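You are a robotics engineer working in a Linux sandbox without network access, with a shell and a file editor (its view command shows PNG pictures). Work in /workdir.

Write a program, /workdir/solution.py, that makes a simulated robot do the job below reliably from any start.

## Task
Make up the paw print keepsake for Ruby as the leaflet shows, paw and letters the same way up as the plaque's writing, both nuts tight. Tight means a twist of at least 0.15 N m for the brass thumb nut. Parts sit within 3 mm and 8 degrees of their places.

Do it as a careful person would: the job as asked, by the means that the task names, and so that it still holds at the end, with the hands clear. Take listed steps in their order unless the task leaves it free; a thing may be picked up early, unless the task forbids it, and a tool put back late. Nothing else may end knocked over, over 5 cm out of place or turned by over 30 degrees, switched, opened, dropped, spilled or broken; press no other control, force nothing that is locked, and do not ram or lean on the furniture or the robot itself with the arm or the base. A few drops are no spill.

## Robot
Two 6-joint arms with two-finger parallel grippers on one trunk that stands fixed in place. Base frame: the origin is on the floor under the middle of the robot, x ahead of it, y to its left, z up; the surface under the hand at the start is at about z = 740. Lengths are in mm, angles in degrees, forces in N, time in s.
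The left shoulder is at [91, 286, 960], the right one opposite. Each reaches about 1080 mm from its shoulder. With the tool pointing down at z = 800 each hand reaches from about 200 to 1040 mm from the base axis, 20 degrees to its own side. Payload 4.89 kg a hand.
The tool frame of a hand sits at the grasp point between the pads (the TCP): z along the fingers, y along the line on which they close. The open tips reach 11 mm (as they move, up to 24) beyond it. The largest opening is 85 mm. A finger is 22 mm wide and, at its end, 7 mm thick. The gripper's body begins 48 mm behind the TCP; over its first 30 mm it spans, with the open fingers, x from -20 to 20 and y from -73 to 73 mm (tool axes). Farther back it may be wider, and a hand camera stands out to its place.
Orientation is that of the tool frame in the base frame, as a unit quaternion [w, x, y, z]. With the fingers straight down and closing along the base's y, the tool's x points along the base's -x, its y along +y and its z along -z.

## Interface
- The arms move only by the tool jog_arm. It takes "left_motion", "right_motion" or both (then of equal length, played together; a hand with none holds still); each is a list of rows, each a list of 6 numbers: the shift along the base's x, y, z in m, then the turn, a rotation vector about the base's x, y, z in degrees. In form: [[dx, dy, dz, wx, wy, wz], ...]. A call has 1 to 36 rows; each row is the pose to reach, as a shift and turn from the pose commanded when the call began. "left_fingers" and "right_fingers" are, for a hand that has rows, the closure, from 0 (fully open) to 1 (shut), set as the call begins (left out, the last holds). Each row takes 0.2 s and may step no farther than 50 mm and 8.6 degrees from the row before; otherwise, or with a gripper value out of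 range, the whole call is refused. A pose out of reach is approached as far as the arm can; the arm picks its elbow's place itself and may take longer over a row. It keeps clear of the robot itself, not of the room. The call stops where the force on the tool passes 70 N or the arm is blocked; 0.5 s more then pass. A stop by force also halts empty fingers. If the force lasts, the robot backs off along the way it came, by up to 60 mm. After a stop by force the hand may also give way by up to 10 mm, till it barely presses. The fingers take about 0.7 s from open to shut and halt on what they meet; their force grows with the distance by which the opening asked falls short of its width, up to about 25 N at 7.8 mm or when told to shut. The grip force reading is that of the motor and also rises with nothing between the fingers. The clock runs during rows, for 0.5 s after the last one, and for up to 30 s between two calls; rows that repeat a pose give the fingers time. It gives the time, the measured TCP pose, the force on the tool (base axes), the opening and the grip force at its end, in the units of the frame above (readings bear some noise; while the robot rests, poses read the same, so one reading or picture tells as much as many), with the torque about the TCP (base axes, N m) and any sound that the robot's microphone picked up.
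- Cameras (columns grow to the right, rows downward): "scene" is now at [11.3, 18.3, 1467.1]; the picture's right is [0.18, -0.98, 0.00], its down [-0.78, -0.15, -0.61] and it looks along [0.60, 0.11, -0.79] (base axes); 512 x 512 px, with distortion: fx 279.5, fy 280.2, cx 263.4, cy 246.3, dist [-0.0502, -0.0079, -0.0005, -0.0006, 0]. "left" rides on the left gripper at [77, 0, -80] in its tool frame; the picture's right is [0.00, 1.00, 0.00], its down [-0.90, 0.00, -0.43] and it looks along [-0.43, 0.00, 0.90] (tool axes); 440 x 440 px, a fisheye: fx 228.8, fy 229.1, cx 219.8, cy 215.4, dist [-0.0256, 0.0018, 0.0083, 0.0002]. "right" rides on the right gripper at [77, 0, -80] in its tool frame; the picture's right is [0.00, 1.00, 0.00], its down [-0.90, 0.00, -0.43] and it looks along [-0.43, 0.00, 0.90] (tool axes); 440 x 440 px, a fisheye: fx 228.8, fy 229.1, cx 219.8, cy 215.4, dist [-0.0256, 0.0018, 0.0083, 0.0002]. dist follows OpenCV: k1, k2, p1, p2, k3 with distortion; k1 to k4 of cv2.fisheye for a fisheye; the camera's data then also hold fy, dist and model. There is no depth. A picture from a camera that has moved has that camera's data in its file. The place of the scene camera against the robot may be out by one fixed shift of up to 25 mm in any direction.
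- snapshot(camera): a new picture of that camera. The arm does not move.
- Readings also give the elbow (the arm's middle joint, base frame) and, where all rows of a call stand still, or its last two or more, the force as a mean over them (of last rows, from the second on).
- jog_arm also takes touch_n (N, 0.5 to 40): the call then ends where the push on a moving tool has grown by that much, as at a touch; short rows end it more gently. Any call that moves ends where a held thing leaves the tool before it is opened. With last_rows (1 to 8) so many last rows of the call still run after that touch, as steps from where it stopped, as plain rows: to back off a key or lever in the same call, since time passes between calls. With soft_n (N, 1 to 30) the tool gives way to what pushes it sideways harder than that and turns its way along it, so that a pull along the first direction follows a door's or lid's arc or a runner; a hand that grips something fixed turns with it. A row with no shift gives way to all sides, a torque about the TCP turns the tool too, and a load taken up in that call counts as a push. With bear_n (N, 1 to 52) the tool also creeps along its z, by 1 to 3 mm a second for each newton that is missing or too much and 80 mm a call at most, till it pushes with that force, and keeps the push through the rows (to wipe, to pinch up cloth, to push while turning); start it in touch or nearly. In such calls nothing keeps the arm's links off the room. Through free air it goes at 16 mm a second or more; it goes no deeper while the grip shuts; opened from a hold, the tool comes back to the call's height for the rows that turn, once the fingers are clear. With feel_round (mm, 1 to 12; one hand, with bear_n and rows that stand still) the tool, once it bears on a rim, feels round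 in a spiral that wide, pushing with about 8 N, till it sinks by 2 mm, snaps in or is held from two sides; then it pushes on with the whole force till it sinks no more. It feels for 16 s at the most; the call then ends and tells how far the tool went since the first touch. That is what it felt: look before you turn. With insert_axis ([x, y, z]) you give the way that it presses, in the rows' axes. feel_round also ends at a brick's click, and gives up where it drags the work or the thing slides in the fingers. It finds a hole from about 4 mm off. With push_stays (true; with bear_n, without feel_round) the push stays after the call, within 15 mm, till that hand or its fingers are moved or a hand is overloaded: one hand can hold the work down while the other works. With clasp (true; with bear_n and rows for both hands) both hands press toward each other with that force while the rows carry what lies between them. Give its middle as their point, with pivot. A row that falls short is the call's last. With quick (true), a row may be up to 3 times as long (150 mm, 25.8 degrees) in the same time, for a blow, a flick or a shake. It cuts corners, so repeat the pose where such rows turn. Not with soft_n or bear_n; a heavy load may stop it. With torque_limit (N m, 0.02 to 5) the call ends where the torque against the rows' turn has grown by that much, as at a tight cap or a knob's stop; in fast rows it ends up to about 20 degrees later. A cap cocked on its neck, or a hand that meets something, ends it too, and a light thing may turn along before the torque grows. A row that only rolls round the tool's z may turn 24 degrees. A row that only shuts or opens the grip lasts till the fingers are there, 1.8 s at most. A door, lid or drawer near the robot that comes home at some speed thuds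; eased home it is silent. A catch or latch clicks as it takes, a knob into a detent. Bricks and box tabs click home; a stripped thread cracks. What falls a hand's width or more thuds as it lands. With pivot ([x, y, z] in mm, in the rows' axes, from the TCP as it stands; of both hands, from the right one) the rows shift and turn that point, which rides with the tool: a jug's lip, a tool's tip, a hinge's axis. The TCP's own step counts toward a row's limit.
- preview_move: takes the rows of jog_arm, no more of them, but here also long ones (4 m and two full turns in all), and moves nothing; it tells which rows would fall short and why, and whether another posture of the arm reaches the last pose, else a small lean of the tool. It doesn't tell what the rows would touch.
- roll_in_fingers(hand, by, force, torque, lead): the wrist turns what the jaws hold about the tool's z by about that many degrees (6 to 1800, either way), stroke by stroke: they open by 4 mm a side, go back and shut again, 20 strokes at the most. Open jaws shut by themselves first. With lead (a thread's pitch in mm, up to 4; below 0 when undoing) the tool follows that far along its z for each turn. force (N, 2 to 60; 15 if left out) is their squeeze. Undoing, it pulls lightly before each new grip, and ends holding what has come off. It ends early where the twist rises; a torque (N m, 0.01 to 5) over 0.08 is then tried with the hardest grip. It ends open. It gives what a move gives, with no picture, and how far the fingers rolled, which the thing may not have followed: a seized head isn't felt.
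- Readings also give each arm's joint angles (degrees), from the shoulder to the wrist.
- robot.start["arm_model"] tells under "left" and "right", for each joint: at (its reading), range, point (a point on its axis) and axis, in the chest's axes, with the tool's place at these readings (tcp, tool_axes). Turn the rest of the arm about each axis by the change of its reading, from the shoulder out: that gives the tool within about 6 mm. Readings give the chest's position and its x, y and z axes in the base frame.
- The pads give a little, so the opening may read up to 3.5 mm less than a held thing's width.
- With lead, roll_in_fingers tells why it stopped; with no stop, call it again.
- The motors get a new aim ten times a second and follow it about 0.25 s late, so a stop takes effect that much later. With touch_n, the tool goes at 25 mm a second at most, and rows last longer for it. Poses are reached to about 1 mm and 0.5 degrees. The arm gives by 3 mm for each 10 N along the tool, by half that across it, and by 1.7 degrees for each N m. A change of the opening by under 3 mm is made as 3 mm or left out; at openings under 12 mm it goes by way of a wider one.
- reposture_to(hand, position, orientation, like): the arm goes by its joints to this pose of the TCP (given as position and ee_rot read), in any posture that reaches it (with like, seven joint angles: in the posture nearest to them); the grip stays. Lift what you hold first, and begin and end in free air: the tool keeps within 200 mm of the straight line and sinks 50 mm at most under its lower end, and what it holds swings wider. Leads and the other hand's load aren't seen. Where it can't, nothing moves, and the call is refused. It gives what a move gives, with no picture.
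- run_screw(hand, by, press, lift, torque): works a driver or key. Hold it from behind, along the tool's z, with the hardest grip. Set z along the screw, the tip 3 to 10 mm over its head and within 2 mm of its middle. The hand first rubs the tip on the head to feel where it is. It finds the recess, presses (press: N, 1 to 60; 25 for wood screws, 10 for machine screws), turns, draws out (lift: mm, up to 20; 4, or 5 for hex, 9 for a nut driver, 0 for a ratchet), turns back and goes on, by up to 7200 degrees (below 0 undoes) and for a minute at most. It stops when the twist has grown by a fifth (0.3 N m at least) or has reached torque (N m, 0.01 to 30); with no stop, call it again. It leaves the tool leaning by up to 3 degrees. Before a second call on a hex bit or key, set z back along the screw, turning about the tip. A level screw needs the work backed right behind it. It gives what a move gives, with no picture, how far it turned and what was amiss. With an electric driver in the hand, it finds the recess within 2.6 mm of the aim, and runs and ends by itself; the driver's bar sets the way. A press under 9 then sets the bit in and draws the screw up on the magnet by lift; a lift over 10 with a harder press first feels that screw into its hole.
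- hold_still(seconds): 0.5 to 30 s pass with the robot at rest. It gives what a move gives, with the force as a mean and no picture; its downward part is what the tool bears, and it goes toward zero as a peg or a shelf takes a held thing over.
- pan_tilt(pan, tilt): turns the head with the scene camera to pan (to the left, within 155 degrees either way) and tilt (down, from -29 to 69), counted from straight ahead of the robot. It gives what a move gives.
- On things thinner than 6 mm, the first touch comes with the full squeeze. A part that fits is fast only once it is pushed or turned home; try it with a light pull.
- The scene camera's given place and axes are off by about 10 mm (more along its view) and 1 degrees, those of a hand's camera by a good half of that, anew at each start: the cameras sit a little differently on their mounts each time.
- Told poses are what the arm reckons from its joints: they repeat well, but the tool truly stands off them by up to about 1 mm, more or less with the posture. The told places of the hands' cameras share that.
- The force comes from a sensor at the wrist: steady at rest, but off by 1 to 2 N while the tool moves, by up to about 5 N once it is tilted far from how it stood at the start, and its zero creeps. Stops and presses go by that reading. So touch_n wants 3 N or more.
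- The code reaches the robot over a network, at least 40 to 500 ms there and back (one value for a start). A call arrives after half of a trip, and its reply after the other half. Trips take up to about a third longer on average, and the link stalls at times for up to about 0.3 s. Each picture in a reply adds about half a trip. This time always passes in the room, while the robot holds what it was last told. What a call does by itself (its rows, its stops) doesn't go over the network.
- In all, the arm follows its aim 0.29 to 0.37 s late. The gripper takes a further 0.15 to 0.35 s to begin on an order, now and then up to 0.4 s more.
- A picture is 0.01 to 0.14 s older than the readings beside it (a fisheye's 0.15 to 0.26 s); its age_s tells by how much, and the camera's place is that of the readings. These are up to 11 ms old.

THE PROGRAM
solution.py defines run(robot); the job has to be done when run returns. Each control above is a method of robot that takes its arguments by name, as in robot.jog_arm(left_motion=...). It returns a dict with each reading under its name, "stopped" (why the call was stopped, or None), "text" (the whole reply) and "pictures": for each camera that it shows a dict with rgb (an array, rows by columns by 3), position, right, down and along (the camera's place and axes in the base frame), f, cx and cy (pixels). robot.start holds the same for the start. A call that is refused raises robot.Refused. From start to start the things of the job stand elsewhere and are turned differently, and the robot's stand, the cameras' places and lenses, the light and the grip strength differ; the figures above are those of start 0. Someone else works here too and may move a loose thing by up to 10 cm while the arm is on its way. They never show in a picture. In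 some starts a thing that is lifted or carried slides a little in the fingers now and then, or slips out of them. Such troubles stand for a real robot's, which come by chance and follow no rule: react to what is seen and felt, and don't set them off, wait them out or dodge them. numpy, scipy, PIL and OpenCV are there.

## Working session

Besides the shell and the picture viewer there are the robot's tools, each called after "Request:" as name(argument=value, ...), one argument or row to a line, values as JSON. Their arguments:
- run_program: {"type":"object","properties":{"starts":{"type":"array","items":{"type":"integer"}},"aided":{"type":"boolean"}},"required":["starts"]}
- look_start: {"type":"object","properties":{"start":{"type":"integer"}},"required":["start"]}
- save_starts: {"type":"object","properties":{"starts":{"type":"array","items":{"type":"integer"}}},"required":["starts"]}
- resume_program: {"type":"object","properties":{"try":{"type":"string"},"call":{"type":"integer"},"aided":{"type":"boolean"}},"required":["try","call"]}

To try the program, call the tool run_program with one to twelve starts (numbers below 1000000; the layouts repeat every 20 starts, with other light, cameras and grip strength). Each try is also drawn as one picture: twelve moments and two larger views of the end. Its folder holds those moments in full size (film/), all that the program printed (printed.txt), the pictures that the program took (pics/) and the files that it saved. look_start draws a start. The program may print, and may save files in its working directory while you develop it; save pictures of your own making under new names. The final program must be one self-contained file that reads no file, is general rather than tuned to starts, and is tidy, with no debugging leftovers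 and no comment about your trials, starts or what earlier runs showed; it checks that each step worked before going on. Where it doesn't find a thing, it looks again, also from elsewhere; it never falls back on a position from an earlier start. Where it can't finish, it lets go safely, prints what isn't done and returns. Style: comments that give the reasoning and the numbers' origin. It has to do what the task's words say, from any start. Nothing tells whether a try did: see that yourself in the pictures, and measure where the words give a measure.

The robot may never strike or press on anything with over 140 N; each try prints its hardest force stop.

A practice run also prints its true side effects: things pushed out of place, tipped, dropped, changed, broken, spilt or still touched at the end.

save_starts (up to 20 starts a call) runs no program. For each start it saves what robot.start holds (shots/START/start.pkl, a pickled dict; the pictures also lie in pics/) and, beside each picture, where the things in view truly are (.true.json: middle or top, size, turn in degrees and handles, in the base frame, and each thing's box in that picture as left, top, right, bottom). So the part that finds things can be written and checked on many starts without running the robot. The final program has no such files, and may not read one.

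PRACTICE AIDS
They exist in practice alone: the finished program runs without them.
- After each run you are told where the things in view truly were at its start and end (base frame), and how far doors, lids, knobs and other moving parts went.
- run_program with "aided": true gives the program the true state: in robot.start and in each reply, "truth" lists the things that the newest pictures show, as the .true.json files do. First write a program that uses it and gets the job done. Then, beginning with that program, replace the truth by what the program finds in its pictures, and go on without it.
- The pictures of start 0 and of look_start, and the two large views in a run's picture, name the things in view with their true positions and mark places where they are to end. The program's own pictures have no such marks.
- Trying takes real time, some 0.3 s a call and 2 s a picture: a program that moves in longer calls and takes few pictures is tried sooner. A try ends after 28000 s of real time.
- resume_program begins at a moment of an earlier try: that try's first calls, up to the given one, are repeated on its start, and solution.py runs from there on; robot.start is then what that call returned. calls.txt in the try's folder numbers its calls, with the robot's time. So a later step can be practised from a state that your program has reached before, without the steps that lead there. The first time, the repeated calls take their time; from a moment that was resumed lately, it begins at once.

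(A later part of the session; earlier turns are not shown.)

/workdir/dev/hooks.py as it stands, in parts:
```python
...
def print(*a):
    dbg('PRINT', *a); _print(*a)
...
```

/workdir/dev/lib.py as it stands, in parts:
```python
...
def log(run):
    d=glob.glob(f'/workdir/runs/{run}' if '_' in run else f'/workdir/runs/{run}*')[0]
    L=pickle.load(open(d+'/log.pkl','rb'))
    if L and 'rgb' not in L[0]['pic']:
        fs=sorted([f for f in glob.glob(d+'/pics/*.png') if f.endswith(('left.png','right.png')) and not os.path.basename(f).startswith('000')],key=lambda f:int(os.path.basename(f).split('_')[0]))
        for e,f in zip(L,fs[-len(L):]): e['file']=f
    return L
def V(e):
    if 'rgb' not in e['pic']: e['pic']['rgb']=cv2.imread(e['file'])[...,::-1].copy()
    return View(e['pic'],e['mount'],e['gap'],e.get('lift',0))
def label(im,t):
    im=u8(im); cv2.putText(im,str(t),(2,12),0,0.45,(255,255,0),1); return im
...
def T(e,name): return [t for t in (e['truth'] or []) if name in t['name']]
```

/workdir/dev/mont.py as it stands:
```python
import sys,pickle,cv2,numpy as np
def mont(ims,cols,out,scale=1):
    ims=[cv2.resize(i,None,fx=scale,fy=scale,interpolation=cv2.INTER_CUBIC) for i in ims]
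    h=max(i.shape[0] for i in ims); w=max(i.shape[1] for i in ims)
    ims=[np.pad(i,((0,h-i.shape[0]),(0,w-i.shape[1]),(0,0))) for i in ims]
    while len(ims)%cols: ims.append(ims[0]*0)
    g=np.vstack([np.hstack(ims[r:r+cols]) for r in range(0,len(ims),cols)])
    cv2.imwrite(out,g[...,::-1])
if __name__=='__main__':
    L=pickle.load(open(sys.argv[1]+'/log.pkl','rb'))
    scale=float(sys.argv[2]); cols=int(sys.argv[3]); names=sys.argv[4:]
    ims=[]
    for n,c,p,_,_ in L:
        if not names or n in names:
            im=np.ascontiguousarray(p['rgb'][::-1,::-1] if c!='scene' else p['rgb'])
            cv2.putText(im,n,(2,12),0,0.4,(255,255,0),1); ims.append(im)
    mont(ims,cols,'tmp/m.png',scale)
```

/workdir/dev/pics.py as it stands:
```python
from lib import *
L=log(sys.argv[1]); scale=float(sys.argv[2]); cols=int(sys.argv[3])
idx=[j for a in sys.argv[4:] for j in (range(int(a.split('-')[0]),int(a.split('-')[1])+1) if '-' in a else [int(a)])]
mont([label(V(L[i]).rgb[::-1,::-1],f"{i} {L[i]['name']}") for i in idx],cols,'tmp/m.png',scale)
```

```bash
cd /workdir; cut -c1-170 runs/018_start21/dbg.txt | head -150
```

```text
[14 #2 c8] find_plaque [821.08 101.65 757.48  93.21   0.     0.  ] 1.0
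[14 #2 c8] survey [826. 104. 760.  93.   0.   0.] [821.08 101.65 760.   -86.79   0.     0.  ] [573.08  72.51 760.   -90.     0.     0.  ] 733.08 445.08
[16 #3 c10] find_plaque [821.19 101.88 757.26  93.15   0.     0.  ] 1.0
[32 #7 c18] calibrate [-4.51  5.64 -0.32  0.12  0.74 -0.26] [825.77 101.11 759.66 -86.49   0.     0.  ] 0.95
[38 #8 c23] track [ 0.2  -0.19 -0.02] 0.93 0.95
[61 #9 c32] find_plaque [573.56  72.25 760.05  90.07   0.     0.  ] 1.0
[77 #13 c40] calibrate [-4.58  5.42 -0.18  0.08  0.74 -0.21] [573.55  72.4  759.87 -90.     0.     0.  ] 0.94
[83 #14 c43] find paw [array([904.99, 418.44, 761.  , -89.87])]
[90 #16 c49] located paw [905.23 418.36 760.79 -89.88] 0.9 -89.87 0
[99 #17 c54] gripped [-0.35 -0.07 -0.56] 0.78 [  0.11   0.02 -12.67  -0.35   0.     0.02] 55.9
[106 #18 c57] track [ 0.07 -0.09 -0.03] 1.0 1.0
[106 #18 c57] hover [-0.5  0.  -0. ] 4.53 0.77 55.5
[106 #18 c57] PRINT Try 1 of 10: the paw cast slid in the fingers.
[127 #19 c66] find paw [array([904.91, 418.34, 761.  , -85.45])]
[134 #21 c72] located paw [905.01 418.23 760.75 -86.08] 0.94 -85.45 0
[142 #22 c77] gripped [-0.17 -0.08 -0.14] 0.82 [ -0.09   0.01 -11.94  -0.12   0.06   0.06] 55.9
[150 #23 c80] track [-0.31  0.07  0.02] 0.99 0.97
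[150 #23 c80] hover [ 0.04 -0.01  0.  ] 0.08 0.76 55.9
[152 #24 c82] track [ 0.31 -0.26 -0.05] 0.93 0.85
[152 #24 c82] hover [0.01 0.03 0.  ] -0.05 0.81 55.9
[156 #24 c84] lowered (0, 0) -0.28 [ 0.02  0.19 -0.28 -0.06 -0.11  0.06] [-0.9, 0.3, 3.5]
[160 #25 c87] track [-0.16  0.17  0.04] 0.98 0.95
[160 #25 c87] seated paw [-0.21 -0.06 -0.02] 0.91
[168 #26 c91] find R [array([790.06, 318.36, 763.5 , -81.19])]
[174 #28 c97] located R [789.98 318.42 764.16 -81.61] 1.0 -81.19 0
[183 #29 c102] gripped [-0.02 -0.24  0.23] 1.0 [  0.14  -0.01 -14.46   0.18   0.18   0.07] 23.9
[190 #30 c105] track [0.   0.13 0.05] 0.87 0.82
[190 #30 c105] hover [ 0.01 -0.    0.  ] -0.11 1.0 23.9
[192 #31 c107] track [ 0.07 -0.27  0.02] 0.92 0.89
[192 #31 c107] hover [ 0.   -0.02 -0.  ] -0.1 1.0 23.9
[200 #31 c112] lowered (0, 0) 0.2 [ 0.22  0.08  0.2   0.29  0.1  -0.01] [-1.4, 0.6, 3.9]
[204 #32 c115] track [0.15 0.15 0.01] 0.92 0.89
[204 #32 c115] seated R [0.12 0.44 0.09] 1.0
[211 #33 c119] find U [array([795.22, 440.67, 763.5 , -95.67])]
[218 #35 c125] located U [795.24 440.44 763.76 -96.26] 1.0 -95.67 0
[227 #36 c130] gripped [ 0.26 -0.06  0.35] 1.0 [ -0.09  -0.01 -14.03  -0.12   0.05   0.09] 23.9
[234 #37 c133] track [-0.1   0.03 -0.07] 0.89 0.86
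[234 #37 c133] hover [-0.    0.01  0.  ] 0.16 1.0 23.9
[237 #38 c135] track [ 0.14 -0.36 -0.  ] 0.86 0.82
[237 #38 c135] hover [-0.01  0.01  0.  ] -0.06 1.0 23.9
[246 #38 c141] lowered (0, 0) 0.49 [-0.03 -0.    0.49 -0.11  0.05 -0.07] [-0.9, 0.4, 3.2]
[250 #39 c144] track [-0.02  0.04 -0.02] 0.89 0.87
[250 #39 c144] seated U [ 0.05 -0.33  1.04] 1.0
[258 #40 c148] find B [array([900.08, 320.53, 763.5 , -99.85])]
[264 #42 c154] located B [899.88 320.45 764.28 -99.85] 1.0 -99.85 0
[273 #43 c159] gripped [-0.36  0.28  0.03] 1.0 [ -0.14  -0.06 -13.94  -0.02   0.03   0.03] 23.9
[281 #44 c162] track [-0.31  0.19 -0.  ] 0.91 0.9
[281 #44 c162] hover [0. 0. 0.] 0.02 1.0 23.9
[283 #45 c164] track [-0.12 -0.26  0.03] 0.94 0.98
[283 #45 c164] hover [ 0.   -0.01  0.  ] -0.03 1.0 23.9
[294 #45 c171] lowered (0, 0) 0.83 [ 0.12  0.11  0.83 -0.19  0.03  0.03] [-2.1, 0.2, 5.3]
[298 #46 c174] track [ 0.08  0.14 -0.04] 0.94 0.98
[298 #46 c174] seated B [ 0.33  0.19 -0.25] 1.0
[306 #47 c178] find Y [array([820.11, 378.3 , 763.5 , -85.05])]
[312 #49 c184] located Y [820.13 378.35 763.71 -84.73] 1.0 -85.05 0
[322 #50 c189] gripped [-0.25 -0.05 -0.4 ] 1.0 [  0.09  -0.01 -14.07  -0.48  -0.09   0.06] 23.9
[330 #51 c192] track [ 0.04 -0.12  0.04] 0.97 0.97
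[330 #51 c192] hover [-0.02 -0.03  0.  ] -0.05 1.0 23.9
[332 #52 c194] track [ 0.23  0.04 -0.  ] 1.0 1.0
[332 #52 c194] hover [-0.02 -0.03  0.  ] -0.05 1.0 23.9
[339 #52 c198] lowered (0, 0) -0.0 [ 0.32 -0.33 -0.   -0.16 -0.01  0.14] [-1.1, -0.5, 2.5]
[343 #53 c201] track [-0.38  0.15  0.01] 0.98 0.97
[343 #53 c201] seated Y [ 0.11  0.43 -0.  ] 1.0
[355 #54 c205] find_plaque [576.51  73.22 756.95  90.88   0.     0.  ] 1.0
[371 #58 c213] calibrate [ 0.54  0.7  -3.63  0.27 -0.4   0.64] [574.06  72.72 760.28 -89.86   0.     0.  ] 0.89
[375 #59 c215] find spacer [array([ 800.94, -211.81,  760.  ,    0.  ]), array([ 798.58, -152.1 ,  760.  ,    0.  ])]
[382 #61 c221] located spacer [ 801.3  -211.36  760.69    0.  ] 1.0 90.0 0
[390 #62 c226] gripped [0.51 0.03 0.  ] 1.0 [ -0.21  -0.28 -12.84   0.18   0.07   0.17] 16.0
[398 #63 c229] track [ 0.38 -0.32  0.03] 0.96 0.97
[398 #63 c229] hover [0.07 0.17 0.  ] 0.0 0.85 16.0
[408 #63 c233] lowered (0, 0) 0.65 [ 0.2  -0.17  0.65 -0.16  0.07  0.01] [-0.5, -0.2, 4.7]
[412 #64 c236] track [ 0.47  0.28 -0.05] 0.91 0.9
[412 #64 c236] seated spacer [ 0.1 -0.1  0. ] 0.84
[420 #65 c240] find spacer [array([ 798.65, -152.08,  760.  ,    0.  ])]
[427 #67 c246] located spacer [ 798.82 -151.48  760.91    0.  ] 1.0 90.0 0
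[436 #68 c251] gripped [ 0.48 -0.18  0.  ] 1.0 [ -0.26  -0.26 -12.83   0.16   0.06   0.2 ] 16.0
[446 #69 c255] track [-1.36 -0.03 -0.  ] 0.95 0.91
[446 #69 c255] hover [0.16 0.04 0.  ] 0.0 0.85 16.0
[456 #69 c261] lowered (0, 0) 21.97 [-0.12  0.16 21.97  0.04 -0.19  0.12] [0.1, 0.3, 1.4]
[457 #70 c263] track [-0.15  0.06 -0.02] 0.97 0.94
[457 #70 c263] hover [0.27 0.03 0.  ] 0.0 0.88 16.0
[465 #70 c266] lowered (0, 0) 0.74 [ 0.38  0.52  0.74 -0.02 -0.02  0.12] [-0.7, -0.1, 5.2]
[469 #71 c269] track [ 0.11 -0.34  0.01] 0.96 0.91
[469 #71 c269] seated spacer [0.09 0.36 0.  ] 0.73
[481 #72 c274] find pane [array([ 909.7 , -241.68,  762.  ,   92.48])]
[488 #74 c280] located pane [ 909.56 -241.62  760.72   92.5 ] 0.8 92.48 0
[498 #75 c285] gripped [-0.17 -0.27  0.29] 0.7 [ 29.75  -0.17 -10.86   0.18   0.02  -0.07] 58.1
[506 #76 c288] track [0.59 0.06 0.03] 0.97 0.95
[506 #76 c288] hover [ 0.13 -0.01  0.  ] -0.06 0.89 58.1
[513 #76 c292] lowered (0, 0) -0.65 [-0.13 -0.39 -0.65  0.04  0.34 -0.07] [0.4, 0.1, -0.1]
[517 #77 c295] track [-0.17  0.02  0.02] 0.96 0.95
[517 #77 c295] seated pane [ 0.2  -0.19  0.  ] 0.99
[523 #78 c298] find nut [array([ 806.7, -339.2,  756. ,    0. ]), array([ 805.2 , -277.83,  756.  ,    0.  ])]
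[530 #80 c304] located nut [ 806.59 -339.08  757.91    0.  ] 0.77 90.0 0
[539 #81 c309] gripped [-0.53 -0.27  0.  ] 0.9 [ -0.17  -0.11 -15.44  -0.05  -0.25  -0.12] 27.0
[548 #82 c313] track [ 0.46  0.04 -0.04] 0.95 0.97
[548 #82 c313] hover [ 0.47 -0.56 -0.  ] 0.0 0.51 27.0
[556 #83 c318] gauge 2.04 [ 1.64 -0.3  -0.01  0.   -0.    0.  ] 0.7
[558 #84 c320] track [ 0.2  -0.26  0.01] 0.97 0.95
[558 #84 c320] hover [ 0.2   0.16 -0.  ] 0.0 0.53 27.0
[565 #84 c324] lowered (0, 0) 0.17 [ 0.03  0.05  0.17 -0.17 -0.    0.29] [0.0, 0.0, 3.5]
[608 #84 c325] screw False [574.19 186.63 817.85 270.16  -0.16   0.  ] 720.0 None
[661 #84 c326] screw False [574.29 186.43 816.95 270.    -0.24   0.57] 720.0 None
[715 #84 c327] screw False [573.59 186.53 815.45 270.16   0.41   0.57] 720.0 None
[736 #84 c328] screw True [573.49 186.43 815.75 447.08   0.02  -0.81] 0.0 the twist at the wrist rose to the torque asked for
[738 #85 c330] track [-0.17  0.05 -0.02] 0.94 0.93
[738 #85 c330] seated nut [-0.16  0.13  0.  ] 0.7
[751 #86 c335] find nut []
[753 #87 c337] find nut []
[754 #88 c339] find nut []
[758 #89 c341] find nut [array([ 802.14, -276.46,  756.  ,    0.  ])]
[765 #91 c347] located nut [ 802.14 -276.46  756.      0.  ] 0.0 90.0 0
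[765 #91 c347] PRINT Try 1 of 10: the thumb nut is not where it was seen.
[770 #92 c351] find nut []
[774 #93 c353] find nut [array([ 803.13, -276.19,  756.  ,    0.  ])]
[781 #95 c359] located nut [ 800.01 -241.66  756.      0.  ] 0.0 90.0 0
[781 #95 c359] PRINT Try 2 of 10: the thumb nut is not where it was seen.
[788 #96 c363] find nut []
[791 #97 c365] find nut [array([ 828.26, -355.66,  756.  ,    0.  ])]
[798 #99 c373] located nut [ 828.26 -355.66  756.      0.  ] 0.0 60.0 0
[798 #99 c373] PRINT Try 3 of 10: the thumb nut is not where it was seen.
[806 #100 c377] find nut [array([ 849.7 , -406.25,  756.  ,    0.  ])]
[813 #102 c389] located nut [ 849.7  -406.25  756.      0.  ] 0.0 60.0 12
[813 #102 c389] PRINT Try 4 of 10: the thumb nut is not where it was seen.
[818 #103 c392] find nut [array([ 849.69, -408.43,  756.  ,    0.  ])]
[826 #105 c398] located nut [ 849.79 -407.29  756.      0.  ] 0.0 90.0 0
[826 #105 c398] PRINT Try 5 of 10: the thumb nut is not where it was seen.
[830 #106 c401] find nut [array([ 849.53, -408.27,  756.  ,    0.  ])]
[838 #108 c407] located nut [ 850.01 -407.5   756.      0.  ] 0.0 90.0 0
[838 #108 c407] PRINT Try 6 of 10: the thumb nut is not where it was seen.
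[843 #109 c410] find nut [array([ 849.72, -408.36,  756.  ,    0.  ])]
[850 #111 c416] located nut [ 850.25 -407.57  756.      0.  ] 0.0 90.0 0
[850 #111 c416] PRINT Try 7 of 10: the thumb nut is not where it was seen.
[855 #112 c419] find nut [array([ 849.81, -408.65,  756.  ,    0.  ])]
[862 #114 c425] located nut [ 849.94 -407.64  756.      0.  ] 0.0 90.0 0
[862 #114 c425] PRINT Try 8 of 10: the thumb nut is not where it was seen.
[867 #115 c428] find nut [array([ 849.56, -408.66,  756.  ,    0.  ])]
[874 #117 c434] located nut [ 849.75 -407.41  756.      0.  ] 0.0 90.0 0
[874 #117 c434] PRINT Try 9 of 10: the thumb nut is not where it was seen.
[879 #118 c437] find nut [array([ 849.67, -408.52,  756.  ,    0.  ])]
[886 #120 c443] located nut [ 849.82 -407.15  756.      0.  ] 0.0 90.0 0
[886 #120 c443] PRINT Try 10 of 10: the thumb nut is not where it was seen.
[889 #120 c444] PRINT Not finished: 10 tries at one step failed.
```

```bash
cd /workdir; python3 dev/pics.py 018_start21 0.9 4 85 86 89-95 100-102; sed -n 324,348p runs/018_start21/calls.txt | cut -c1-200
```

```text
324 564.6 s jog_arm
325 608.1 s roll_in_fingers
326 661.0 s roll_in_fingers
327 714.6 s roll_in_fingers
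328 736.1 s roll_in_fingers
329 738.3 s jog_arm
330 738.4 s snapshot
331 744.2 s jog_arm
332 747.8 s jog_arm
333 748.8 s jog_arm
334 751.2 s jog_arm
335 751.3 s snapshot
336 752.7 s jog_arm
337 752.9 s snapshot
338 754.3 s jog_arm
339 754.4 s snapshot
340 758.0 s jog_arm
341 758.1 s snapshot
342 758.4 s preview_move
343 760.8 s jog_arm
344 760.9 s snapshot
345 763.0 s jog_arm
346 765.0 s jog_arm
347 765.1 s snapshot
348 767.0 s jog_arm
```

View /workdir/tmp/m.png

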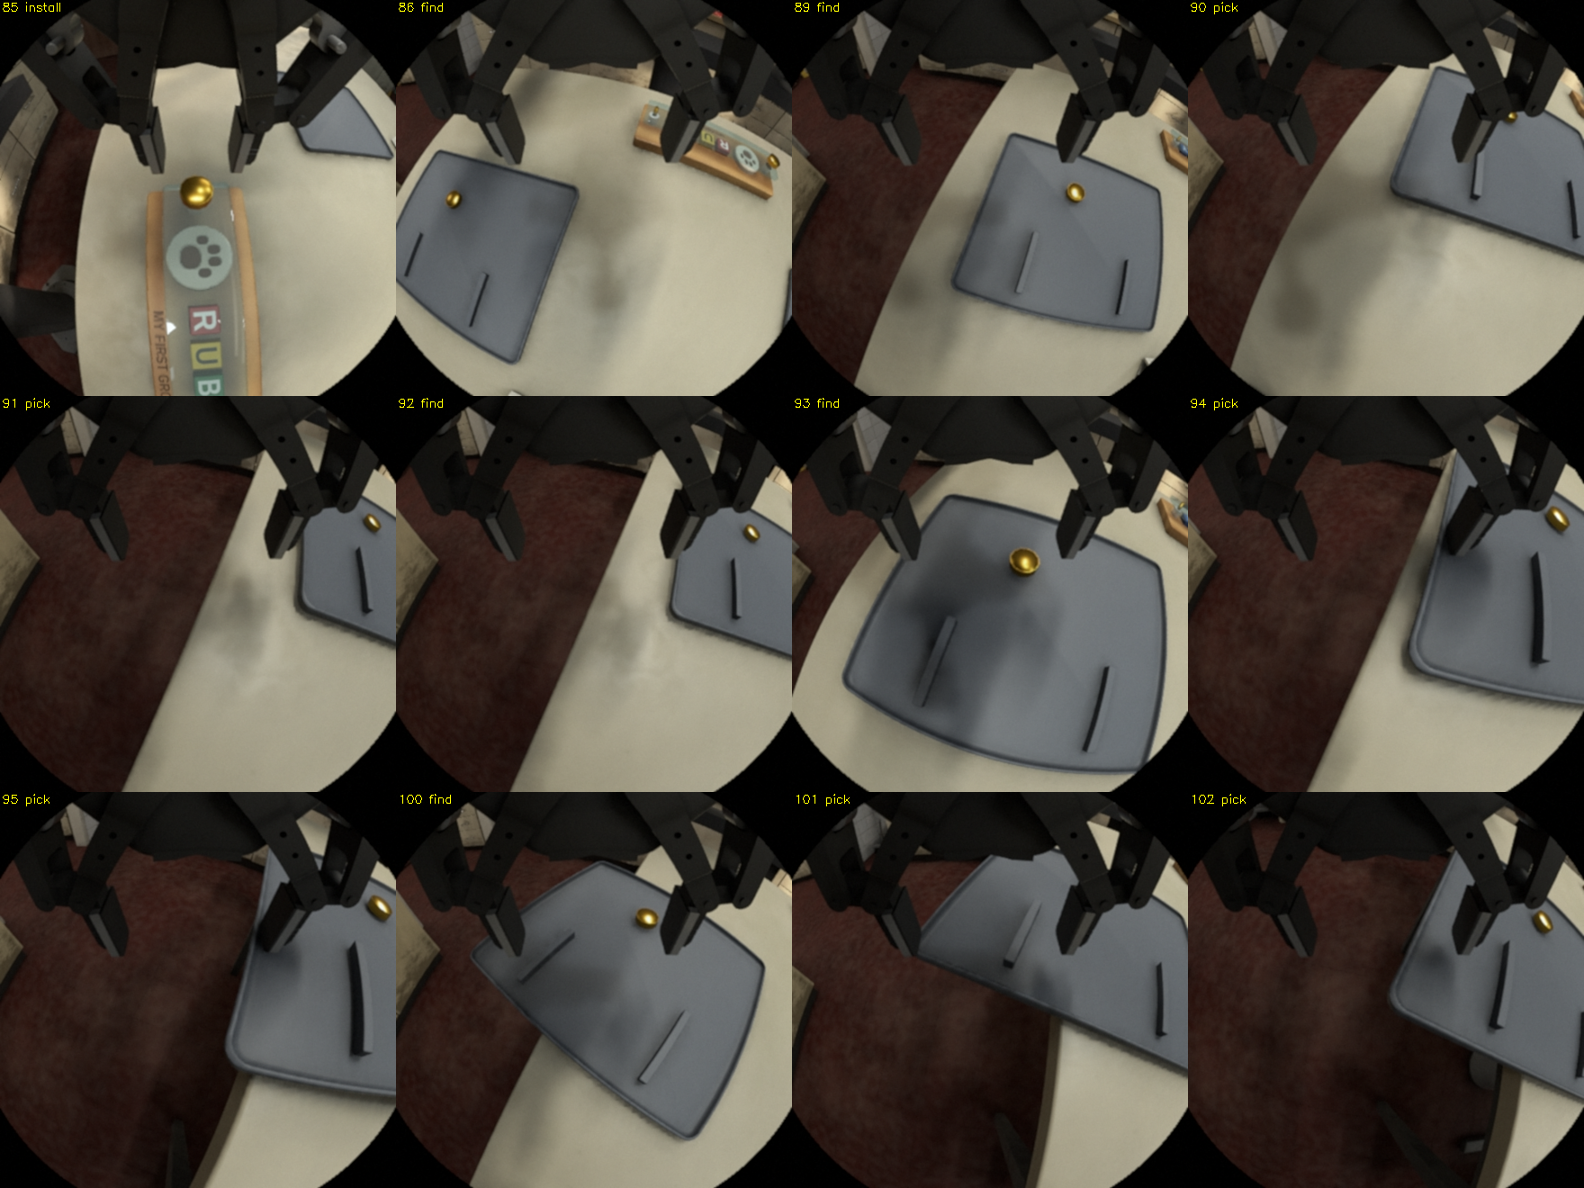

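```bash
cd /workdir; for s in 43 102 107; do echo == $s; cut -c1-150 runs/018_start$s/dbg.txt | awk '/calibrate/{n++} n>=3' | grep -v " track " | head -64; done
```

```text
== 43
[392 #63 c230] calibrate [ 3.88  0.56 -5.9  -0.1   0.34  0.63] [635.64 145.35 758.27 -90.29   0.     0.  ] 0.89
[395 #64 c232] find spacer [array([ 850.74, -109.9 ,  760.  ,    0.  ]), array([848.37, -49.6 , 760.  ,   0.  ])]
[402 #66 c238] located spacer [ 850.87 -110.22  763.6     0.  ] 0.08 90.0 0
[402 #66 c238] PRINT Try 1 of 10: the spacer is not where it was seen.
[408 #67 c242] find spacer [array([848.23, -49.58, 760.  ,   0.  ]), array([805.56, -56.38, 760.  ,   0.  ])]
[415 #69 c248] located spacer [805.17 -57.1  760.73   0.  ] 1.0 90.0 0
[423 #70 c253] gripped [-0.04 -0.09  0.  ] 0.98 [ -0.22   0.18 -13.21  -0.07  -0.08  -0.18] 16.1
[430 #71 c256] hover [ 0.07  0.07 -0.  ] 0.0 0.79 16.1
[436 #71 c258] lowered (0, 0) 0.64 [-0.22  0.42  0.64 -0.13  0.    0.06] [-0.5, 0.0, 3.2]
[440 #72 c261] seated spacer [-0.52 -0.17  0.  ] 0.8
[448 #73 c265] find spacer [array([848.15, -49.59, 760.  ,   0.  ])]
[454 #75 c271] located spacer [847.92 -50.07 760.76   0.  ] 0.97 90.0 0
[463 #76 c276] gripped [-0.34 -0.23  0.  ] 0.98 [ -0.23   0.17 -12.81   0.02   0.04  -0.23] 16.1
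[473 #77 c280] hover [ 0.01 -0.    0.  ] 0.0 0.9 16.1
[480 #77 c284] lowered (0, 0) 21.97 [-0.14 -0.03 21.97  0.14 -0.12 -0.23] [1.1, 0.8, 0.9]
[481 #78 c286] hover [ 0.07 -0.06  0.  ] 0.0 0.88 16.1
[486 #78 c289] lowered (0, 0) 22.27 [-0.39  0.05 22.27 -0.33 -0.2   0.17] [1.2, 0.4, 1.0]
[488 #79 c291] hover [ 0.09  0.01 -0.  ] 0.0 0.82 16.1
[493 #79 c295] lowered (1, 0) 34.31 [-0.05 -1.13 34.31  0.16  0.37  0.25] [0.9, 0.5, 1.2]
[494 #80 c297] hover [0.12 0.01 0.  ] 0.0 0.94 16.1
[502 #80 c300] lowered (-1, 0) 0.41 [ 0.01  1.11  0.41  0.16 -0.12 -0.23] [-0.1, 0.3, 5.0]
[506 #81 c303] seated spacer [-0.31 -0.33  0.  ] 0.69
[518 #82 c308] find pane [array([ 958.6 , -130.6 ,  762.  ,   92.24])]
[525 #84 c316] located pane [ 959.42 -134.55  761.21   92.53] 0.69 92.24 24
[534 #85 c321] gripped [-0.08  0.14  0.09] 0.6 [ 29.5    0.45 -27.95  -0.02 -23.75  -0.03] 58.1
[541 #86 c324] hover [-0.12 -0.28  0.05] -0.3 0.64 58.1
[547 #86 c328] lowered (0, 0) 16.22 [ 0.14  0.36 16.22  0.24  0.1  -0.35] [0.9, 0.2, 2.1]
[549 #87 c330] hover [ 0.8  -0.22 -0.34] -0.19 0.69 58.1
[560 #87 c338] lowered (0, 0) 16.4 [ 0.38  0.24 16.4   0.14  0.08  0.01] [1.3, 0.4, 1.7]
[561 #88 c340] hover [ 0.14 -0.21 -0.06] -0.26 0.74 58.1
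[568 #88 c345] lowered (1, 0) 16.42 [ 0.18  1.12 16.42  0.09  0.08  0.01] [0.9, 0.6, 1.2]
[570 #89 c347] hover [ 0.5  -0.23 -0.22] -0.25 0.76 58.1
[585 #89 c358] lowered (-1, 0) 16.29 [ 0.63 -0.42 16.29  0.11  0.08  0.01] [1.7, 0.3, 0.9]
[586 #90 c360] hover [ 0.23 -0.26 -0.1 ] -0.26 0.74 58.1
[596 #90 c367] lowered (0, 1) 16.38 [-0.67  0.1  16.38 -0.02  0.16 -0.04] [1.3, 0.7, 2.1]
[597 #91 c369] hover [ 0.83 -0.52 -0.37] 0.09 0.72 58.1
[606 #91 c375] lowered (0, -1) 16.74 [ 0.99  0.27 16.74  0.12  0.16 -0.08] [1.1, 0.5, 0.7]
[607 #92 c377] hover [ 0.78 -0.18 -0.34] -0.26 0.72 58.1
[628 #92 c392] lowered (2, 0) 16.46 [ 0.41  2.2  16.46  0.01  0.26  0.2 ] [0.9, 0.5, 0.9]
[629 #93 c394] hover [-0.41 -0.15  0.18] -0.33 0.73 58.1
[636 #93 c399] lowered (-2, 0) 16.49 [ 0.02 -1.58 16.49 -0.05  0.08  0.05] [1.1, 1.6, 2.3]
[636 #93 c399] PRINT Try 1 of 10: the pane does not go into its seat.
[658 #94 c409] find pane [array([ 959.38, -130.78,  762.  ,   92.14])]
[665 #96 c417] located pane [ 959.55 -132.88  761.14   92.46] 0.68 92.14 24
[674 #97 c422] gripped [0.05 0.02 0.1 ] 0.66 [ 29.07   0.26 -27.85  -0.15 -23.95  -0.27] 58.1
[682 #98 c425] hover [-0.36 -0.18  0.17] -0.14 0.81 58.1
[692 #98 c432] lowered (0, 0) 17.19 [-0.19  0.37 17.19  0.15  0.05 -0.21] [0.9, 0.3, 1.5]
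[693 #99 c434] hover [ 0.55 -0.16 -0.24] -0.17 0.84 58.1
[709 #99 c446] lowered (0, 0) 16.59 [-0.13 -0.08 16.59 -0.03  0.37 -0.17] [1.3, 0.5, 2.1]
[711 #100 c448] hover [ 0.37 -0.09 -0.16] -0.3 0.65 58.1
[731 #100 c463] lowered (1, 0) 16.74 [-0.07  1.19 16.74 -0.06  0.13  0.09] [0.6, -0.5, 1.4]
[733 #101 c465] hover [ 0.47 -0.03 -0.2 ] -0.13 0.73 58.1
[749 #101 c477] lowered (-1, 0) 16.79 [ 0.03 -0.75 16.79 -0.07  0.05 -0.  ] [1.0, -0.1, 1.4]
[750 #102 c479] hover [ 0.27 -0.08 -0.12] -0.17 0.72 58.1
[757 #102 c484] lowered (0, 1) 19.52 [-0.8  -0.05 19.52 -0.23 -0.21  0.45] [1.4, 0.5, 1.7]
[759 #103 c486] hover [ 0.13  0.72 -0.06] -0.31 0.47 58.1
[768 #103 c493] lowered (0, -1) 19.19 [ 1.18  0.1  19.19 -0.1   0.13 -0.09] [1.7, 1.0, 1.6]
[770 #104 c495] hover [ 0.39  0.37 -0.18] 0.53 0.4 58.1
[781 #104 c503] lowered (2, 0) 19.29 [ 0.3   1.9  19.29  0.05  0.21 -0.04] [1.0, 0.6, 1.2]
[782 #105 c505] hover [ 0.21  0.96 -0.09] -0.07 0.47 58.1
[788 #105 c509] lowered (-2, 0) 19.4 [ 0.19 -1.6  19.4   0.04 -0.2  -0.11] [1.3, 0.5, 1.7]
[788 #105 c509] PRINT Try 2 of 10: the pane does not go into its seat.
[810 #106 c520] find pane [array([ 960.32, -151.6 ,  762.  ,   92.42])]
[817 #108 c528] located pane [ 962.62 -204.58  761.2    92.76] 0.46 92.42 24
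== 102
[335 #53 c194] calibrate [ 0.75  5.77 -7.69 -0.46 -0.18  0.29] [579.36  83.21 759.87 -89.91   0.     0.  ] 0.88
[339 #54 c196] find spacer [array([ 801.33, -192.7 ,  760.  ,    0.  ]), array([ 795.77, -132.97,  760.  ,    0.  ])]
[346 #56 c202] located spacer [ 800.99 -192.55  760.56    0.  ] 1.0 90.0 0
[354 #57 c207] gripped [ 0.1  -0.04  0.  ] 0.98 [  0.16   0.06 -12.65   0.12   0.16   0.05] 16.0
[362 #58 c210] hover [0.03 0.04 0.  ] 0.0 0.8 16.0
[375 #58 c217] lowered (0, 0) 0.77 [-0.01  0.38  0.77  0.48  0.16 -0.27] [-0.6, -0.4, 4.9]
[379 #59 c220] seated spacer [-0.37 -0.28  0.  ] 0.83
[387 #60 c224] find spacer [array([ 795.87, -132.78,  760.  ,    0.  ])]
[394 #62 c230] located spacer [ 795.33 -132.86  760.41    0.  ] 1.0 90.0 0
[403 #63 c235] gripped [0.23 0.34 0.  ] 0.98 [  0.3    0.06 -13.02  -0.39   0.07   0.15] 16.0
[413 #64 c239] hover [ 0.12 -0.06 -0.  ] 0.0 0.92 14.8
[423 #64 c245] lowered (0, 0) 21.6 [-0.29 -0.07 21.6  -0.05  0.07 -0.18] [-0.1, 0.3, 1.0]
[424 #65 c247] hover [ 0.12 -0.04 -0.  ] 0.0 0.95 14.8
[436 #65 c255] lowered (0, 0) 20.76 [ 0.13 -0.44 20.76 -0.05 -0.01 -0.1 ] [-0.3, 0.7, -0.4]
[438 #66 c257] hover [ 0.18 -0.05 -0.  ] 0.0 0.92 14.8
[446 #66 c260] lowered (1, 0) 0.16 [ 0.23 -0.46  0.16 -0.12 -0.01  0.39] [0.0, 0.4, 2.8]
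[450 #67 c263] seated spacer [-0.07  0.29  0.  ] 0.8
[461 #68 c268] find pane [array([ 912.27, -229.14,  762.  ,   95.29])]
[469 #70 c274] located pane [ 910.84 -216.96  760.2    95.36] 0.89 95.29 0
[477 #71 c279] gripped [-0.1  -0.63 -0.02] 0.56 [ 29.14   0.35 -11.    -0.18   0.24  -0.21] 58.0
[491 #73 c285] find_plaque [574.48 100.25 760.28  92.05   0.     0.  ] 1.0
[496 #74 c287] hover [-0.39 -1.21 -0.  ] -0.93 0.66 58.0
[496 #74 c287] PRINT Try 1 of 10: the pane slid in the fingers.
[517 #75 c297] find pane [array([ 910.81, -209.91,  762.  ,   95.16])]
[525 #77 c303] located pane [ 911.34 -212.72  761.14   94.15] 0.44 95.16 0
[533 #78 c308] gripped [ 1.49 -0.14 -0.69] 0.46 [ 31.16  -1.54 -11.73  -0.78   1.26   0.1 ] 58.5
[547 #80 c314] find_plaque [701.73  52.8  953.5  162.28   0.     0.  ] 0.0
[553 #82 c318] find_plaque [  86.24 -236.67  772.15  149.12    0.      0.  ] 0.0
[556 #83 c320] PRINT Try 2 of 10: the plaque is not to be seen.
[577 #84 c330] find pane [array([ 909.54, -209.44,  762.  ,   94.54])]
[585 #86 c336] located pane [ 909.75 -212.55  762.27   93.67] 0.48 94.54 0
[594 #87 c341] gripped [-1.64  0.37  1.  ] 0.39 [ 30.88   1.76 -10.37   0.65   0.21   0.44] 58.5
[608 #89 c347] find_plaque [711.52  50.38 941.55 164.63   0.     0.  ] 0.0
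[613 #91 c351] find_plaque [  18.89 -312.43  725.34  138.96    0.      0.  ] 0.0
[616 #92 c353] PRINT Try 3 of 10: the plaque is not to be seen.
[637 #93 c362] find pane [array([ 910.08, -209.84,  762.  ,   93.95])]
[645 #95 c368] located pane [ 910.51 -212.1   762.65   92.94] 0.47 93.95 0
[653 #96 c373] gripped [ 0.88  1.12 -0.58] 0.39 [ 31.2   -1.14 -10.56  -0.7    0.65   0.63] 58.5
[667 #98 c379] find_plaque [ 994.69  -17.1  1013.94  174.25    0.      0.  ] 0.0
[672 #100 c383] find_plaque [ -76.89 -352.35  679.3   131.21    0.      0.  ] 0.0
[676 #101 c385] PRINT Try 4 of 10: the plaque is not to be seen.
[695 #102 c393] find pane [array([ 910.42, -209.25,  762.  ,   94.11])]
[702 #104 c399] located pane [ 910.7  -211.84  761.95   93.14] 0.48 94.11 0
[711 #105 c404] gripped [-0.57  0.43  0.78] 0.43 [ 30.66   0.8  -10.55   0.6    0.39   0.7 ] 58.5
[718 #105 c406] STOP jog_arm stopped in row 22 (right hand): the held thing left the tool; the commanded pose is now the measured one
[718 #105 c406] PRINT Try 5 of 10: the right hand was stopped in row 22 (right hand): the held thing left the tool; the commanded pose is now the meas
[727 #106 c411] find pane []
[731 #107 c413] find pane []
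[736 #108 c415] find pane []
[740 #109 c417] find pane []
[745 #110 c419] find pane [array([ 787.27, -315.48,  762.  ,   83.7 ])]
[753 #112 c425] located pane [ 783.96 -317.43  763.8    83.75] 0.48 83.7 0
[762 #113 c430] gripped [ 0.58 -0.03 -0.02] 0.39 [ 30.09  -0.27 -11.24   0.12  -0.06   0.21] 0.0
[762 #113 c430] PRINT Try 6 of 10: the fingers missed the pane.
[771 #114 c435] find pane []
[775 #115 c437] find pane []
[780 #116 c439] find pane []
[785 #117 c441] find pane []
[789 #118 c443] find pane []
[794 #119 c445] find pane []
[798 #120 c447] find pane [array([782.02, -58.05, 762.  , 162.51])]
[808 #122 c453] located pane [786.14 -60.79 754.34 168.29] 0.24 -17.49 0
[808 #122 c453] PRINT Try 7 of 10: the pane is not where it was seen.
[815 #123 c456] find pane []
== 107
[364 #53 c194] calibrate [ 0.73  5.46 -0.37  0.55  0.16  0.12] [629.66 140.35 759.2  -89.81   0.     0.  ] 0.87
[369 #54 c196] find spacer [array([ 854.36, -133.08,  760.  ,    0.  ]), array([853.43, -73.23, 760.  ,   0.  ])]
[376 #56 c202] located spacer [ 854.54 -132.53  760.32    0.  ] 0.88 90.0 0
[386 #57 c207] gripped [-0.28 -0.04  0.  ] 1.0 [ -0.11   0.08 -12.61  -0.03  -0.02  -0.01] 15.9
[394 #58 c210] hover [ 0.06  0.18 -0.  ] 0.0 0.82 15.9
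[402 #58 c213] lowered (0, 0) 0.41 [ 0.27 -0.03  0.41 -0.22 -0.02 -0.01] [-0.1, 1.0, 2.2]
[407 #59 c216] seated spacer [-0.19  0.19  0.  ] 0.78
[415 #60 c220] find spacer [array([853.46, -72.93, 760.  ,   0.  ])]
[423 #62 c226] located spacer [853.72 -72.59 760.49   0.  ] 0.94 90.0 0
[432 #63 c231] gripped [-0.13  0.14  0.  ] 1.0 [ -0.24   0.13 -13.15  -0.02  -0.18  -0.04] 15.9
[443 #64 c235] hover [ 0.04 -0.05 -0.  ] 0.0 0.84 15.9
[456 #64 c242] lowered (0, 0) 21.85 [ 0.15 -0.48 21.85  0.44 -0.01 -0.04] [-0.2, 0.7, 0.0]
[457 #65 c244] hover [ 0.14 -0.08 -0.  ] 0.0 0.78 15.9
[468 #65 c249] lowered (0, 0) 0.25 [-0.04  0.09  0.25 -0.56 -0.01 -0.04] [-1.2, -0.3, 3.4]
[472 #66 c252] seated spacer [-0.29 -0.21  0.  ] 0.64
[485 #67 c257] find pane [array([ 962.59, -177.38,  762.  ,   91.03])]
[494 #69 c265] located pane [ 963.52 -275.13  762.23   91.16] 0.3 91.03 24
[494 #69 c265] PRINT Try 1 of 10: the pane is not where it was seen.
[502 #70 c269] find pane [array([ 962.24, -176.99,  762.  ,   91.02])]
[511 #72 c277] located pane [ 961.7  -161.01  762.51   90.81] 0.48 91.02 24
[520 #73 c282] gripped [-0.74 -5.91  0.18] 0.52 [ 23.38   0.39 -25.71   0.25 -23.89   0.16] 58.0
[528 #74 c285] hover [ 0.33 -0.49 -0.15] -0.15 0.78 58.0
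[537 #74 c290] lowered (0, 0) 5.79 [ 0.43  0.55  5.79 -0.06  0.11  0.26] [0.4, 0.6, 0.7]
[539 #75 c292] hover [ 0.36 -0.17 -0.16] -0.05 0.9 58.0
[553 #75 c300] lowered (0, 0) 0.25 [ 0.35 -0.11  0.25  0.06  0.01  0.15] [0.9, 0.4, 2.7]
[558 #76 c303] seated pane [-0.31  0.44  0.11] 1.0
[564 #77 c306] find nut [array([ 856.73, -260.25,  756.  ,    0.  ]), array([ 857.11, -197.94,  756.  ,    0.  ])]
[571 #79 c312] located nut [ 855.69 -260.03  757.74    0.  ] 0.52 90.0 0
[581 #80 c317] gripped [-0.2  -0.35  0.  ] 0.74 [ -0.24   0.21 -15.29  -0.17   0.2    0.13] 26.8
[591 #81 c321] hover [ 0.35 -0.16  0.  ] 0.0 0.6 26.8
[599 #82 c326] gauge 1.61 [ 1.21 -0.17  0.    0.    0.    0.  ] 0.82
[601 #83 c328] hover [0.02 0.08 0.  ] 0.0 0.8 26.8
[607 #83 c331] lowered (0, 0) 0.28 [ 0.19  0.02  0.28 -0.18 -0.04  0.05] [-0.6, 0.4, 1.0]
[651 #83 c332] screw False [629.89 252.58 817.38 269.84   0.16  -0.32] 720.0 None
[704 #83 c333] screw False [630.49 251.78 816.08 269.84   0.33  -0.97] 720.0 None
[756 #83 c334] screw False [631.09 251.68 813.98 269.68   0.41  -1.21] 720.0 None
[778 #83 c335] screw True [631.09 251.78 813.68 435.94  -0.58   0.75] 1.0 the twist at the wrist rose to the torque asked for
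[780 #84 c337] seated nut [0.14 0.26 0.  ] 0.9
[793 #85 c342] find nut []
[794 #86 c344] find nut []
[796 #87 c346] find nut []
[800 #88 c348] find nut [array([ 853.14, -197.93,  756.  ,    0.  ])]
[809 #90 c360] located nut [ 848.77 -192.77  748.73    0.  ] 0.0 60.0 12
[809 #90 c360] PRINT Try 1 of 10: the thumb nut is not where it was seen.
[815 #91 c364] find nut [array([ 852.84, -197.76,  756.  ,    0.  ])]
[823 #93 c370] located nut [ 852.24 -197.01  753.74    0.  ] 0.73 90.0 0
[830 #93 c373] PRINT Try 2 of 10: the fingers met something beside the thumb nut.
[841 #94 c379] find nut [array([ 853.19, -198.2 ,  756.  ,    0.  ])]
[849 #96 c385] located nut [ 852.95 -197.59  754.94    0.  ] 0.82 90.0 0
[856 #96 c388] PRINT Try 3 of 10: the fingers met something beside the thumb nut.
[865 #97 c393] find nut [array([ 853.32, -198.04,  756.  ,    0.  ])]
[873 #99 c399] located nut [ 852.45 -197.07  754.16    0.  ] 0.73 90.0 0
[880 #99 c402] PRINT Try 4 of 10: the fingers met something beside the thumb nut.
[889 #100 c407] find nut [array([ 853.74, -198.24,  756.  ,    0.  ])]
[897 #102 c413] located nut [ 852.34 -197.24  754.27    0.  ] 0.7 90.0 0
[904 #102 c416] PRINT Try 5 of 10: the fingers met something beside the thumb nut.
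[914 #103 c421] find nut [array([ 853.47, -198.25,  756.  ,    0.  ])]
[921 #105 c427] located nut [ 852.08 -196.95  753.69    0.  ] 0.82 90.0 0
[929 #105 c430] PRINT Try 6 of 10: the fingers met something beside the thumb nut.
[938 #106 c435] find nut [array([ 853.38, -197.7 ,  756.  ,    0.  ])]
[946 #108 c441] located nut [ 852.43 -197.19  754.35    0.  ] 0.7 90.0 0
[953 #108 c444] PRINT Try 7 of 10: the fingers met something beside the thumb nut.
[962 #109 c449] find nut [array([ 853.12, -197.9 ,  756.  ,    0.  ])]
[970 #111 c455] located nut [ 852.58 -197.15  754.45    0.  ] 0.8 90.0 0
```

```bash
cd /workdir; python3 dev/pics.py 018_start102 0.9 4 68-79; python3 - <<'E'
import sys; sys.path.insert(0,'/workdir/dev')
from lib import *
L=log('018_start102')
for i in range(68,82):
    e=L[i]; print(i,e['name'],V(e).hand,[(t['centre'],t['yaw'],t['tilt']) for t in T(e,'pane')+T(e,'oak')])
E
```

```text
68 find [ 863.98 -164.47  915.48   90.2    -0.19    0.33] [([911.0, -217.0, 758.0], -85.0, 0), ([579.0, 83.0, 767.0], -90.0, 0)]
69 pick [ 904.89 -151.79  830.43   95.46   -0.23    0.22] [([911.0, -217.0, 758.0], -85.0, 0), ([579.0, 83.0, 767.0], -90.0, 0)]
70 pick [ 914.09 -247.81  808.31   95.47   -0.24    0.22] [([911.0, -217.0, 758.0], -85.0, 0), ([579.0, 83.0, 767.0], -90.0, 0)]
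71 pick [ 913.93 -246.51  771.32   95.52   -0.23    0.21] [([911.0, -217.0, 758.0], -84.0, 0), ([579.0, 83.0, 767.0], -90.0, 0)]
72 come_over [580.11  54.56 820.43  90.62  -0.45   0.62] [([579.0, 84.0, 802.0], -89.0, 5), ([574.0, 101.0, 767.0], -88.0, 0)]
73 find_plaque [599.31  83.85 930.76   0.33  -0.2    0.08] [([629.0, 84.0, 912.0], -180.0, 5), ([574.0, 101.0, 767.0], -88.0, 0)]
74 come_over [575.77  72.12 820.27  92.31  -0.72   0.19] [([575.0, 102.0, 802.0], -88.0, 4), ([574.0, 101.0, 767.0], -88.0, 0)]
75 find [ 863.25 -165.43  914.49   89.95   -1.15    0.22] [([910.0, -215.0, 765.0], -84.0, 8), ([788.0, -77.0, 767.0], 167.0, 0)]
76 pick [ 901.85 -134.5   829.56   95.12   -1.26    0.17] [([910.0, -215.0, 765.0], -84.0, 8), ([788.0, -77.0, 767.0], 167.0, 0)]
77 pick [ 913.35 -244.5   807.55   95.11   -1.26    0.18] [([910.0, -215.0, 765.0], -84.0, 8), ([788.0, -77.0, 767.0], 167.0, 0)]
78 pick [ 913.56 -243.78  773.55   94.24   -1.26   -0.09] [([910.0, -215.0, 765.0], -84.0, 8), ([788.0, -77.0, 767.0], 167.0, 0)]
79 come_over [573.4   68.79 820.67  92.48  -2.56  -0.12] [([571.0, 97.0, 812.0], -86.0, 6), ([788.0, -77.0, 767.0], 167.0, 0)]
80 find_plaque [593.82  99.02 929.53   0.11  -1.05  -0.09] [([622.0, 100.0, 921.0], -178.0, 8), ([788.0, -77.0, 767.0], 167.0, 0)]
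81 find_plaque [513.9   99.32 999.61   0.15  -1.07  -0.06] [([542.0, 100.0, 991.0], -178.0, 8), ([788.0, -77.0, 767.0], 167.0, 0)]
```

View /workdir/tmp/m.png

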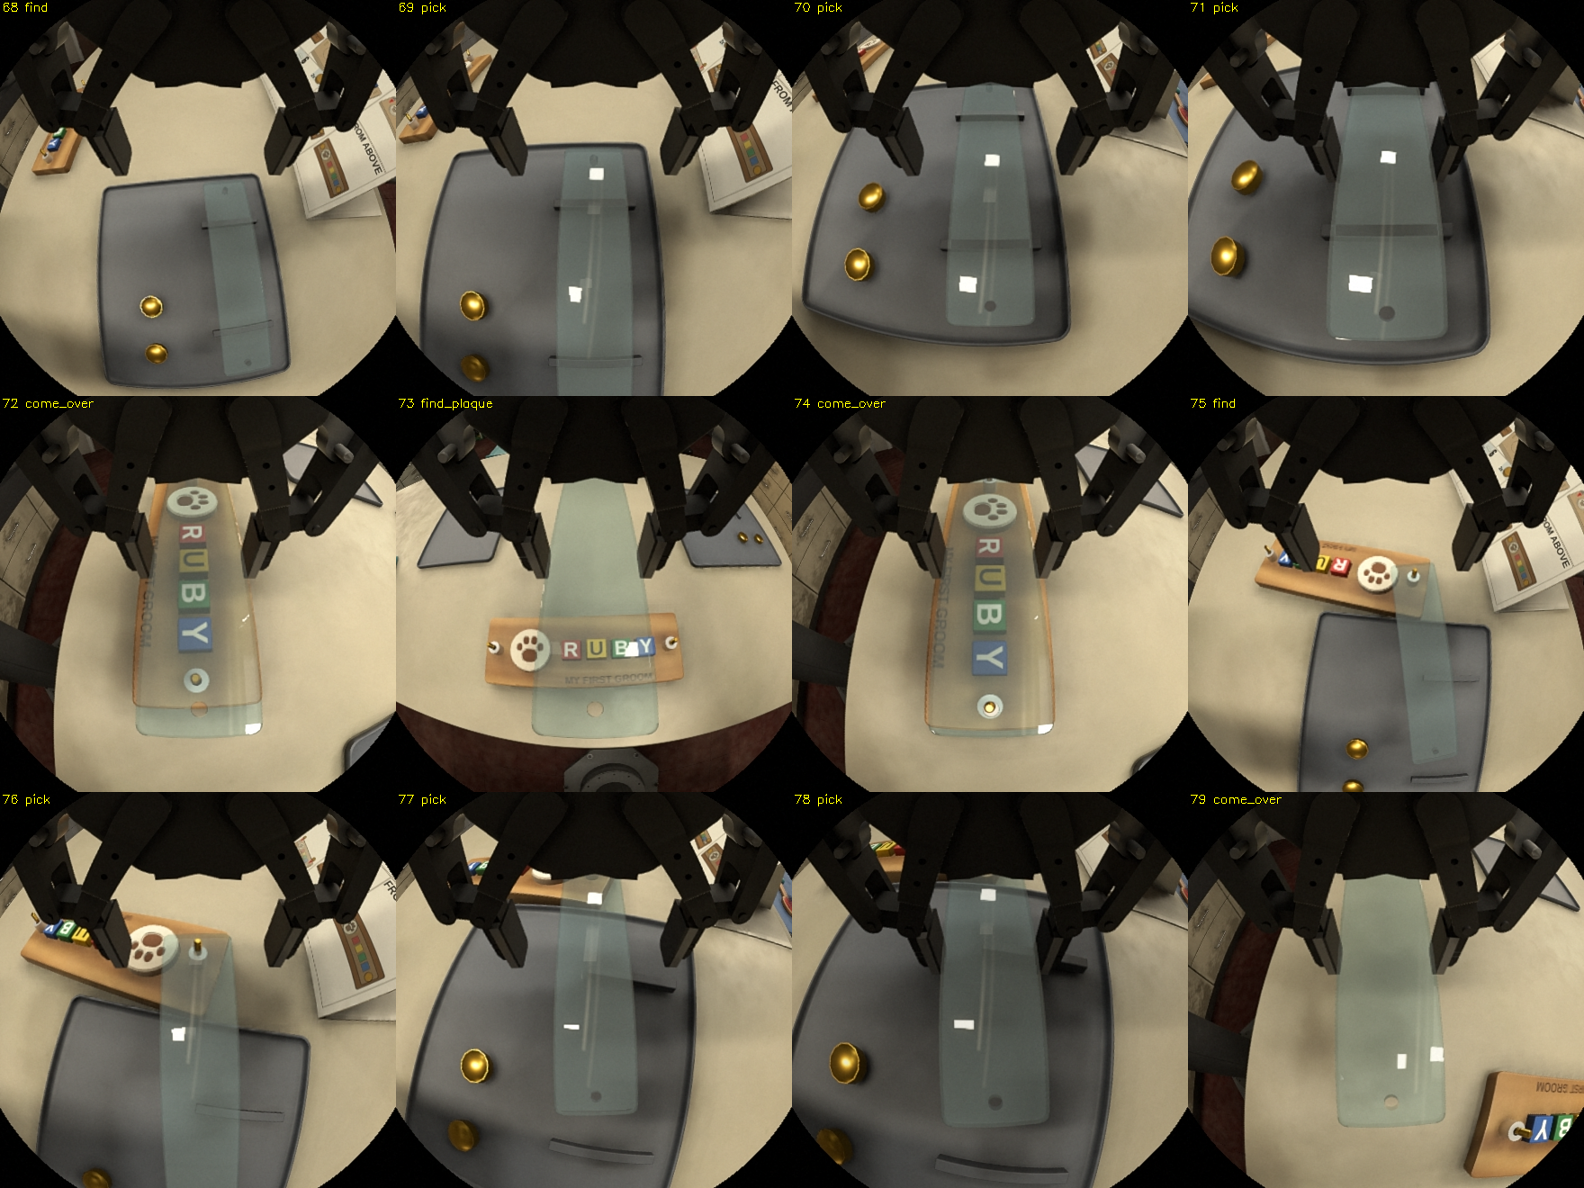

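```bash
cd /workdir; python3 - <<'E'
import sys; sys.path.insert(0,'/workdir/dev')
from lib import *
ims=[]
for run,idx in (('018_start43',[82,83,84,85,86,103]),('018_start107',[67,68,69,72,73,74])):
  L=log(run)
  for i in idx:
    e=L[i]; print(i,e['name'],V(e).hand,[(t['centre'],t['yaw'],t['tilt']) for t in T(e,'pane')+T(e,'oak')])
    ims.append(label(V(e).rgb[::-1,::-1],f"{run[4:]} {i} {e['name']}"))
mont(ims,4,'tmp/m.png',0.9)
E
```

```text
82 find [884.79 -85.91 914.83  90.2   -0.15  -0.04] [([960.0, -140.0, 758.0], -87.0, 0), ([636.0, 146.0, 767.0], -90.0, 0)]
83 pick [884.37 -83.15 829.74  92.13  -0.22  -0.09] [([960.0, -140.0, 758.0], -87.0, 0), ([636.0, 146.0, 767.0], -90.0, 0)]
84 pick [ 961.08 -172.39  810.66   92.1    23.72   -0.03] [([960.0, -140.0, 758.0], -87.0, 0), ([636.0, 146.0, 767.0], -90.0, 0)]
85 pick [ 961.56 -172.61  774.91   92.63   23.75    0.03] [([960.0, -139.0, 758.0], -87.0, 0), ([636.0, 146.0, 767.0], -90.0, 0)]
86 come_over [636.51 107.36 822.53  89.94  23.7   -0.14] [([637.0, 141.0, 806.0], -90.0, 0), ([636.0, 146.0, 767.0], -90.0, 0)]
103 come_over [635.85 108.22 822.64  89.71  23.65   0.19] [([636.0, 139.0, 803.0], -90.0, 0), ([636.0, 146.0, 767.0], -90.0, 0)]
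67 find [ 896.04 -115.65  914.84   89.71    0.18    0.26] [([962.0, -167.0, 758.0], -89.0, 0), ([630.0, 140.0, 767.0], -90.0, 0)]
68 pick [ 898.2  -122.05  829.95   90.66    0.18   -0.06] [([962.0, -167.0, 758.0], -89.0, 0), ([630.0, 140.0, 767.0], -90.0, 0)]
69 pick [ 964.41 -310.49  810.67   90.84   23.91   -0.01] [([962.0, -167.0, 758.0], -89.0, 0), ([630.0, 140.0, 767.0], -90.0, 0)]
72 pick [ 962.24 -197.9   810.76   90.81   23.91   -0.07] [([962.0, -167.0, 758.0], -89.0, 0), ([630.0, 140.0, 767.0], -90.0, 0)]
73 pick [ 961.77 -198.7   776.54   90.79   23.89   -0.06] [([961.0, -167.0, 758.0], -89.0, 0), ([630.0, 140.0, 767.0], -90.0, 0)]
74 come_over [628.82 108.08 822.73  90.01  24.     0.19] [([629.0, 140.0, 804.0], -90.0, 0), ([630.0, 140.0, 767.0], -90.0, 0)]
```

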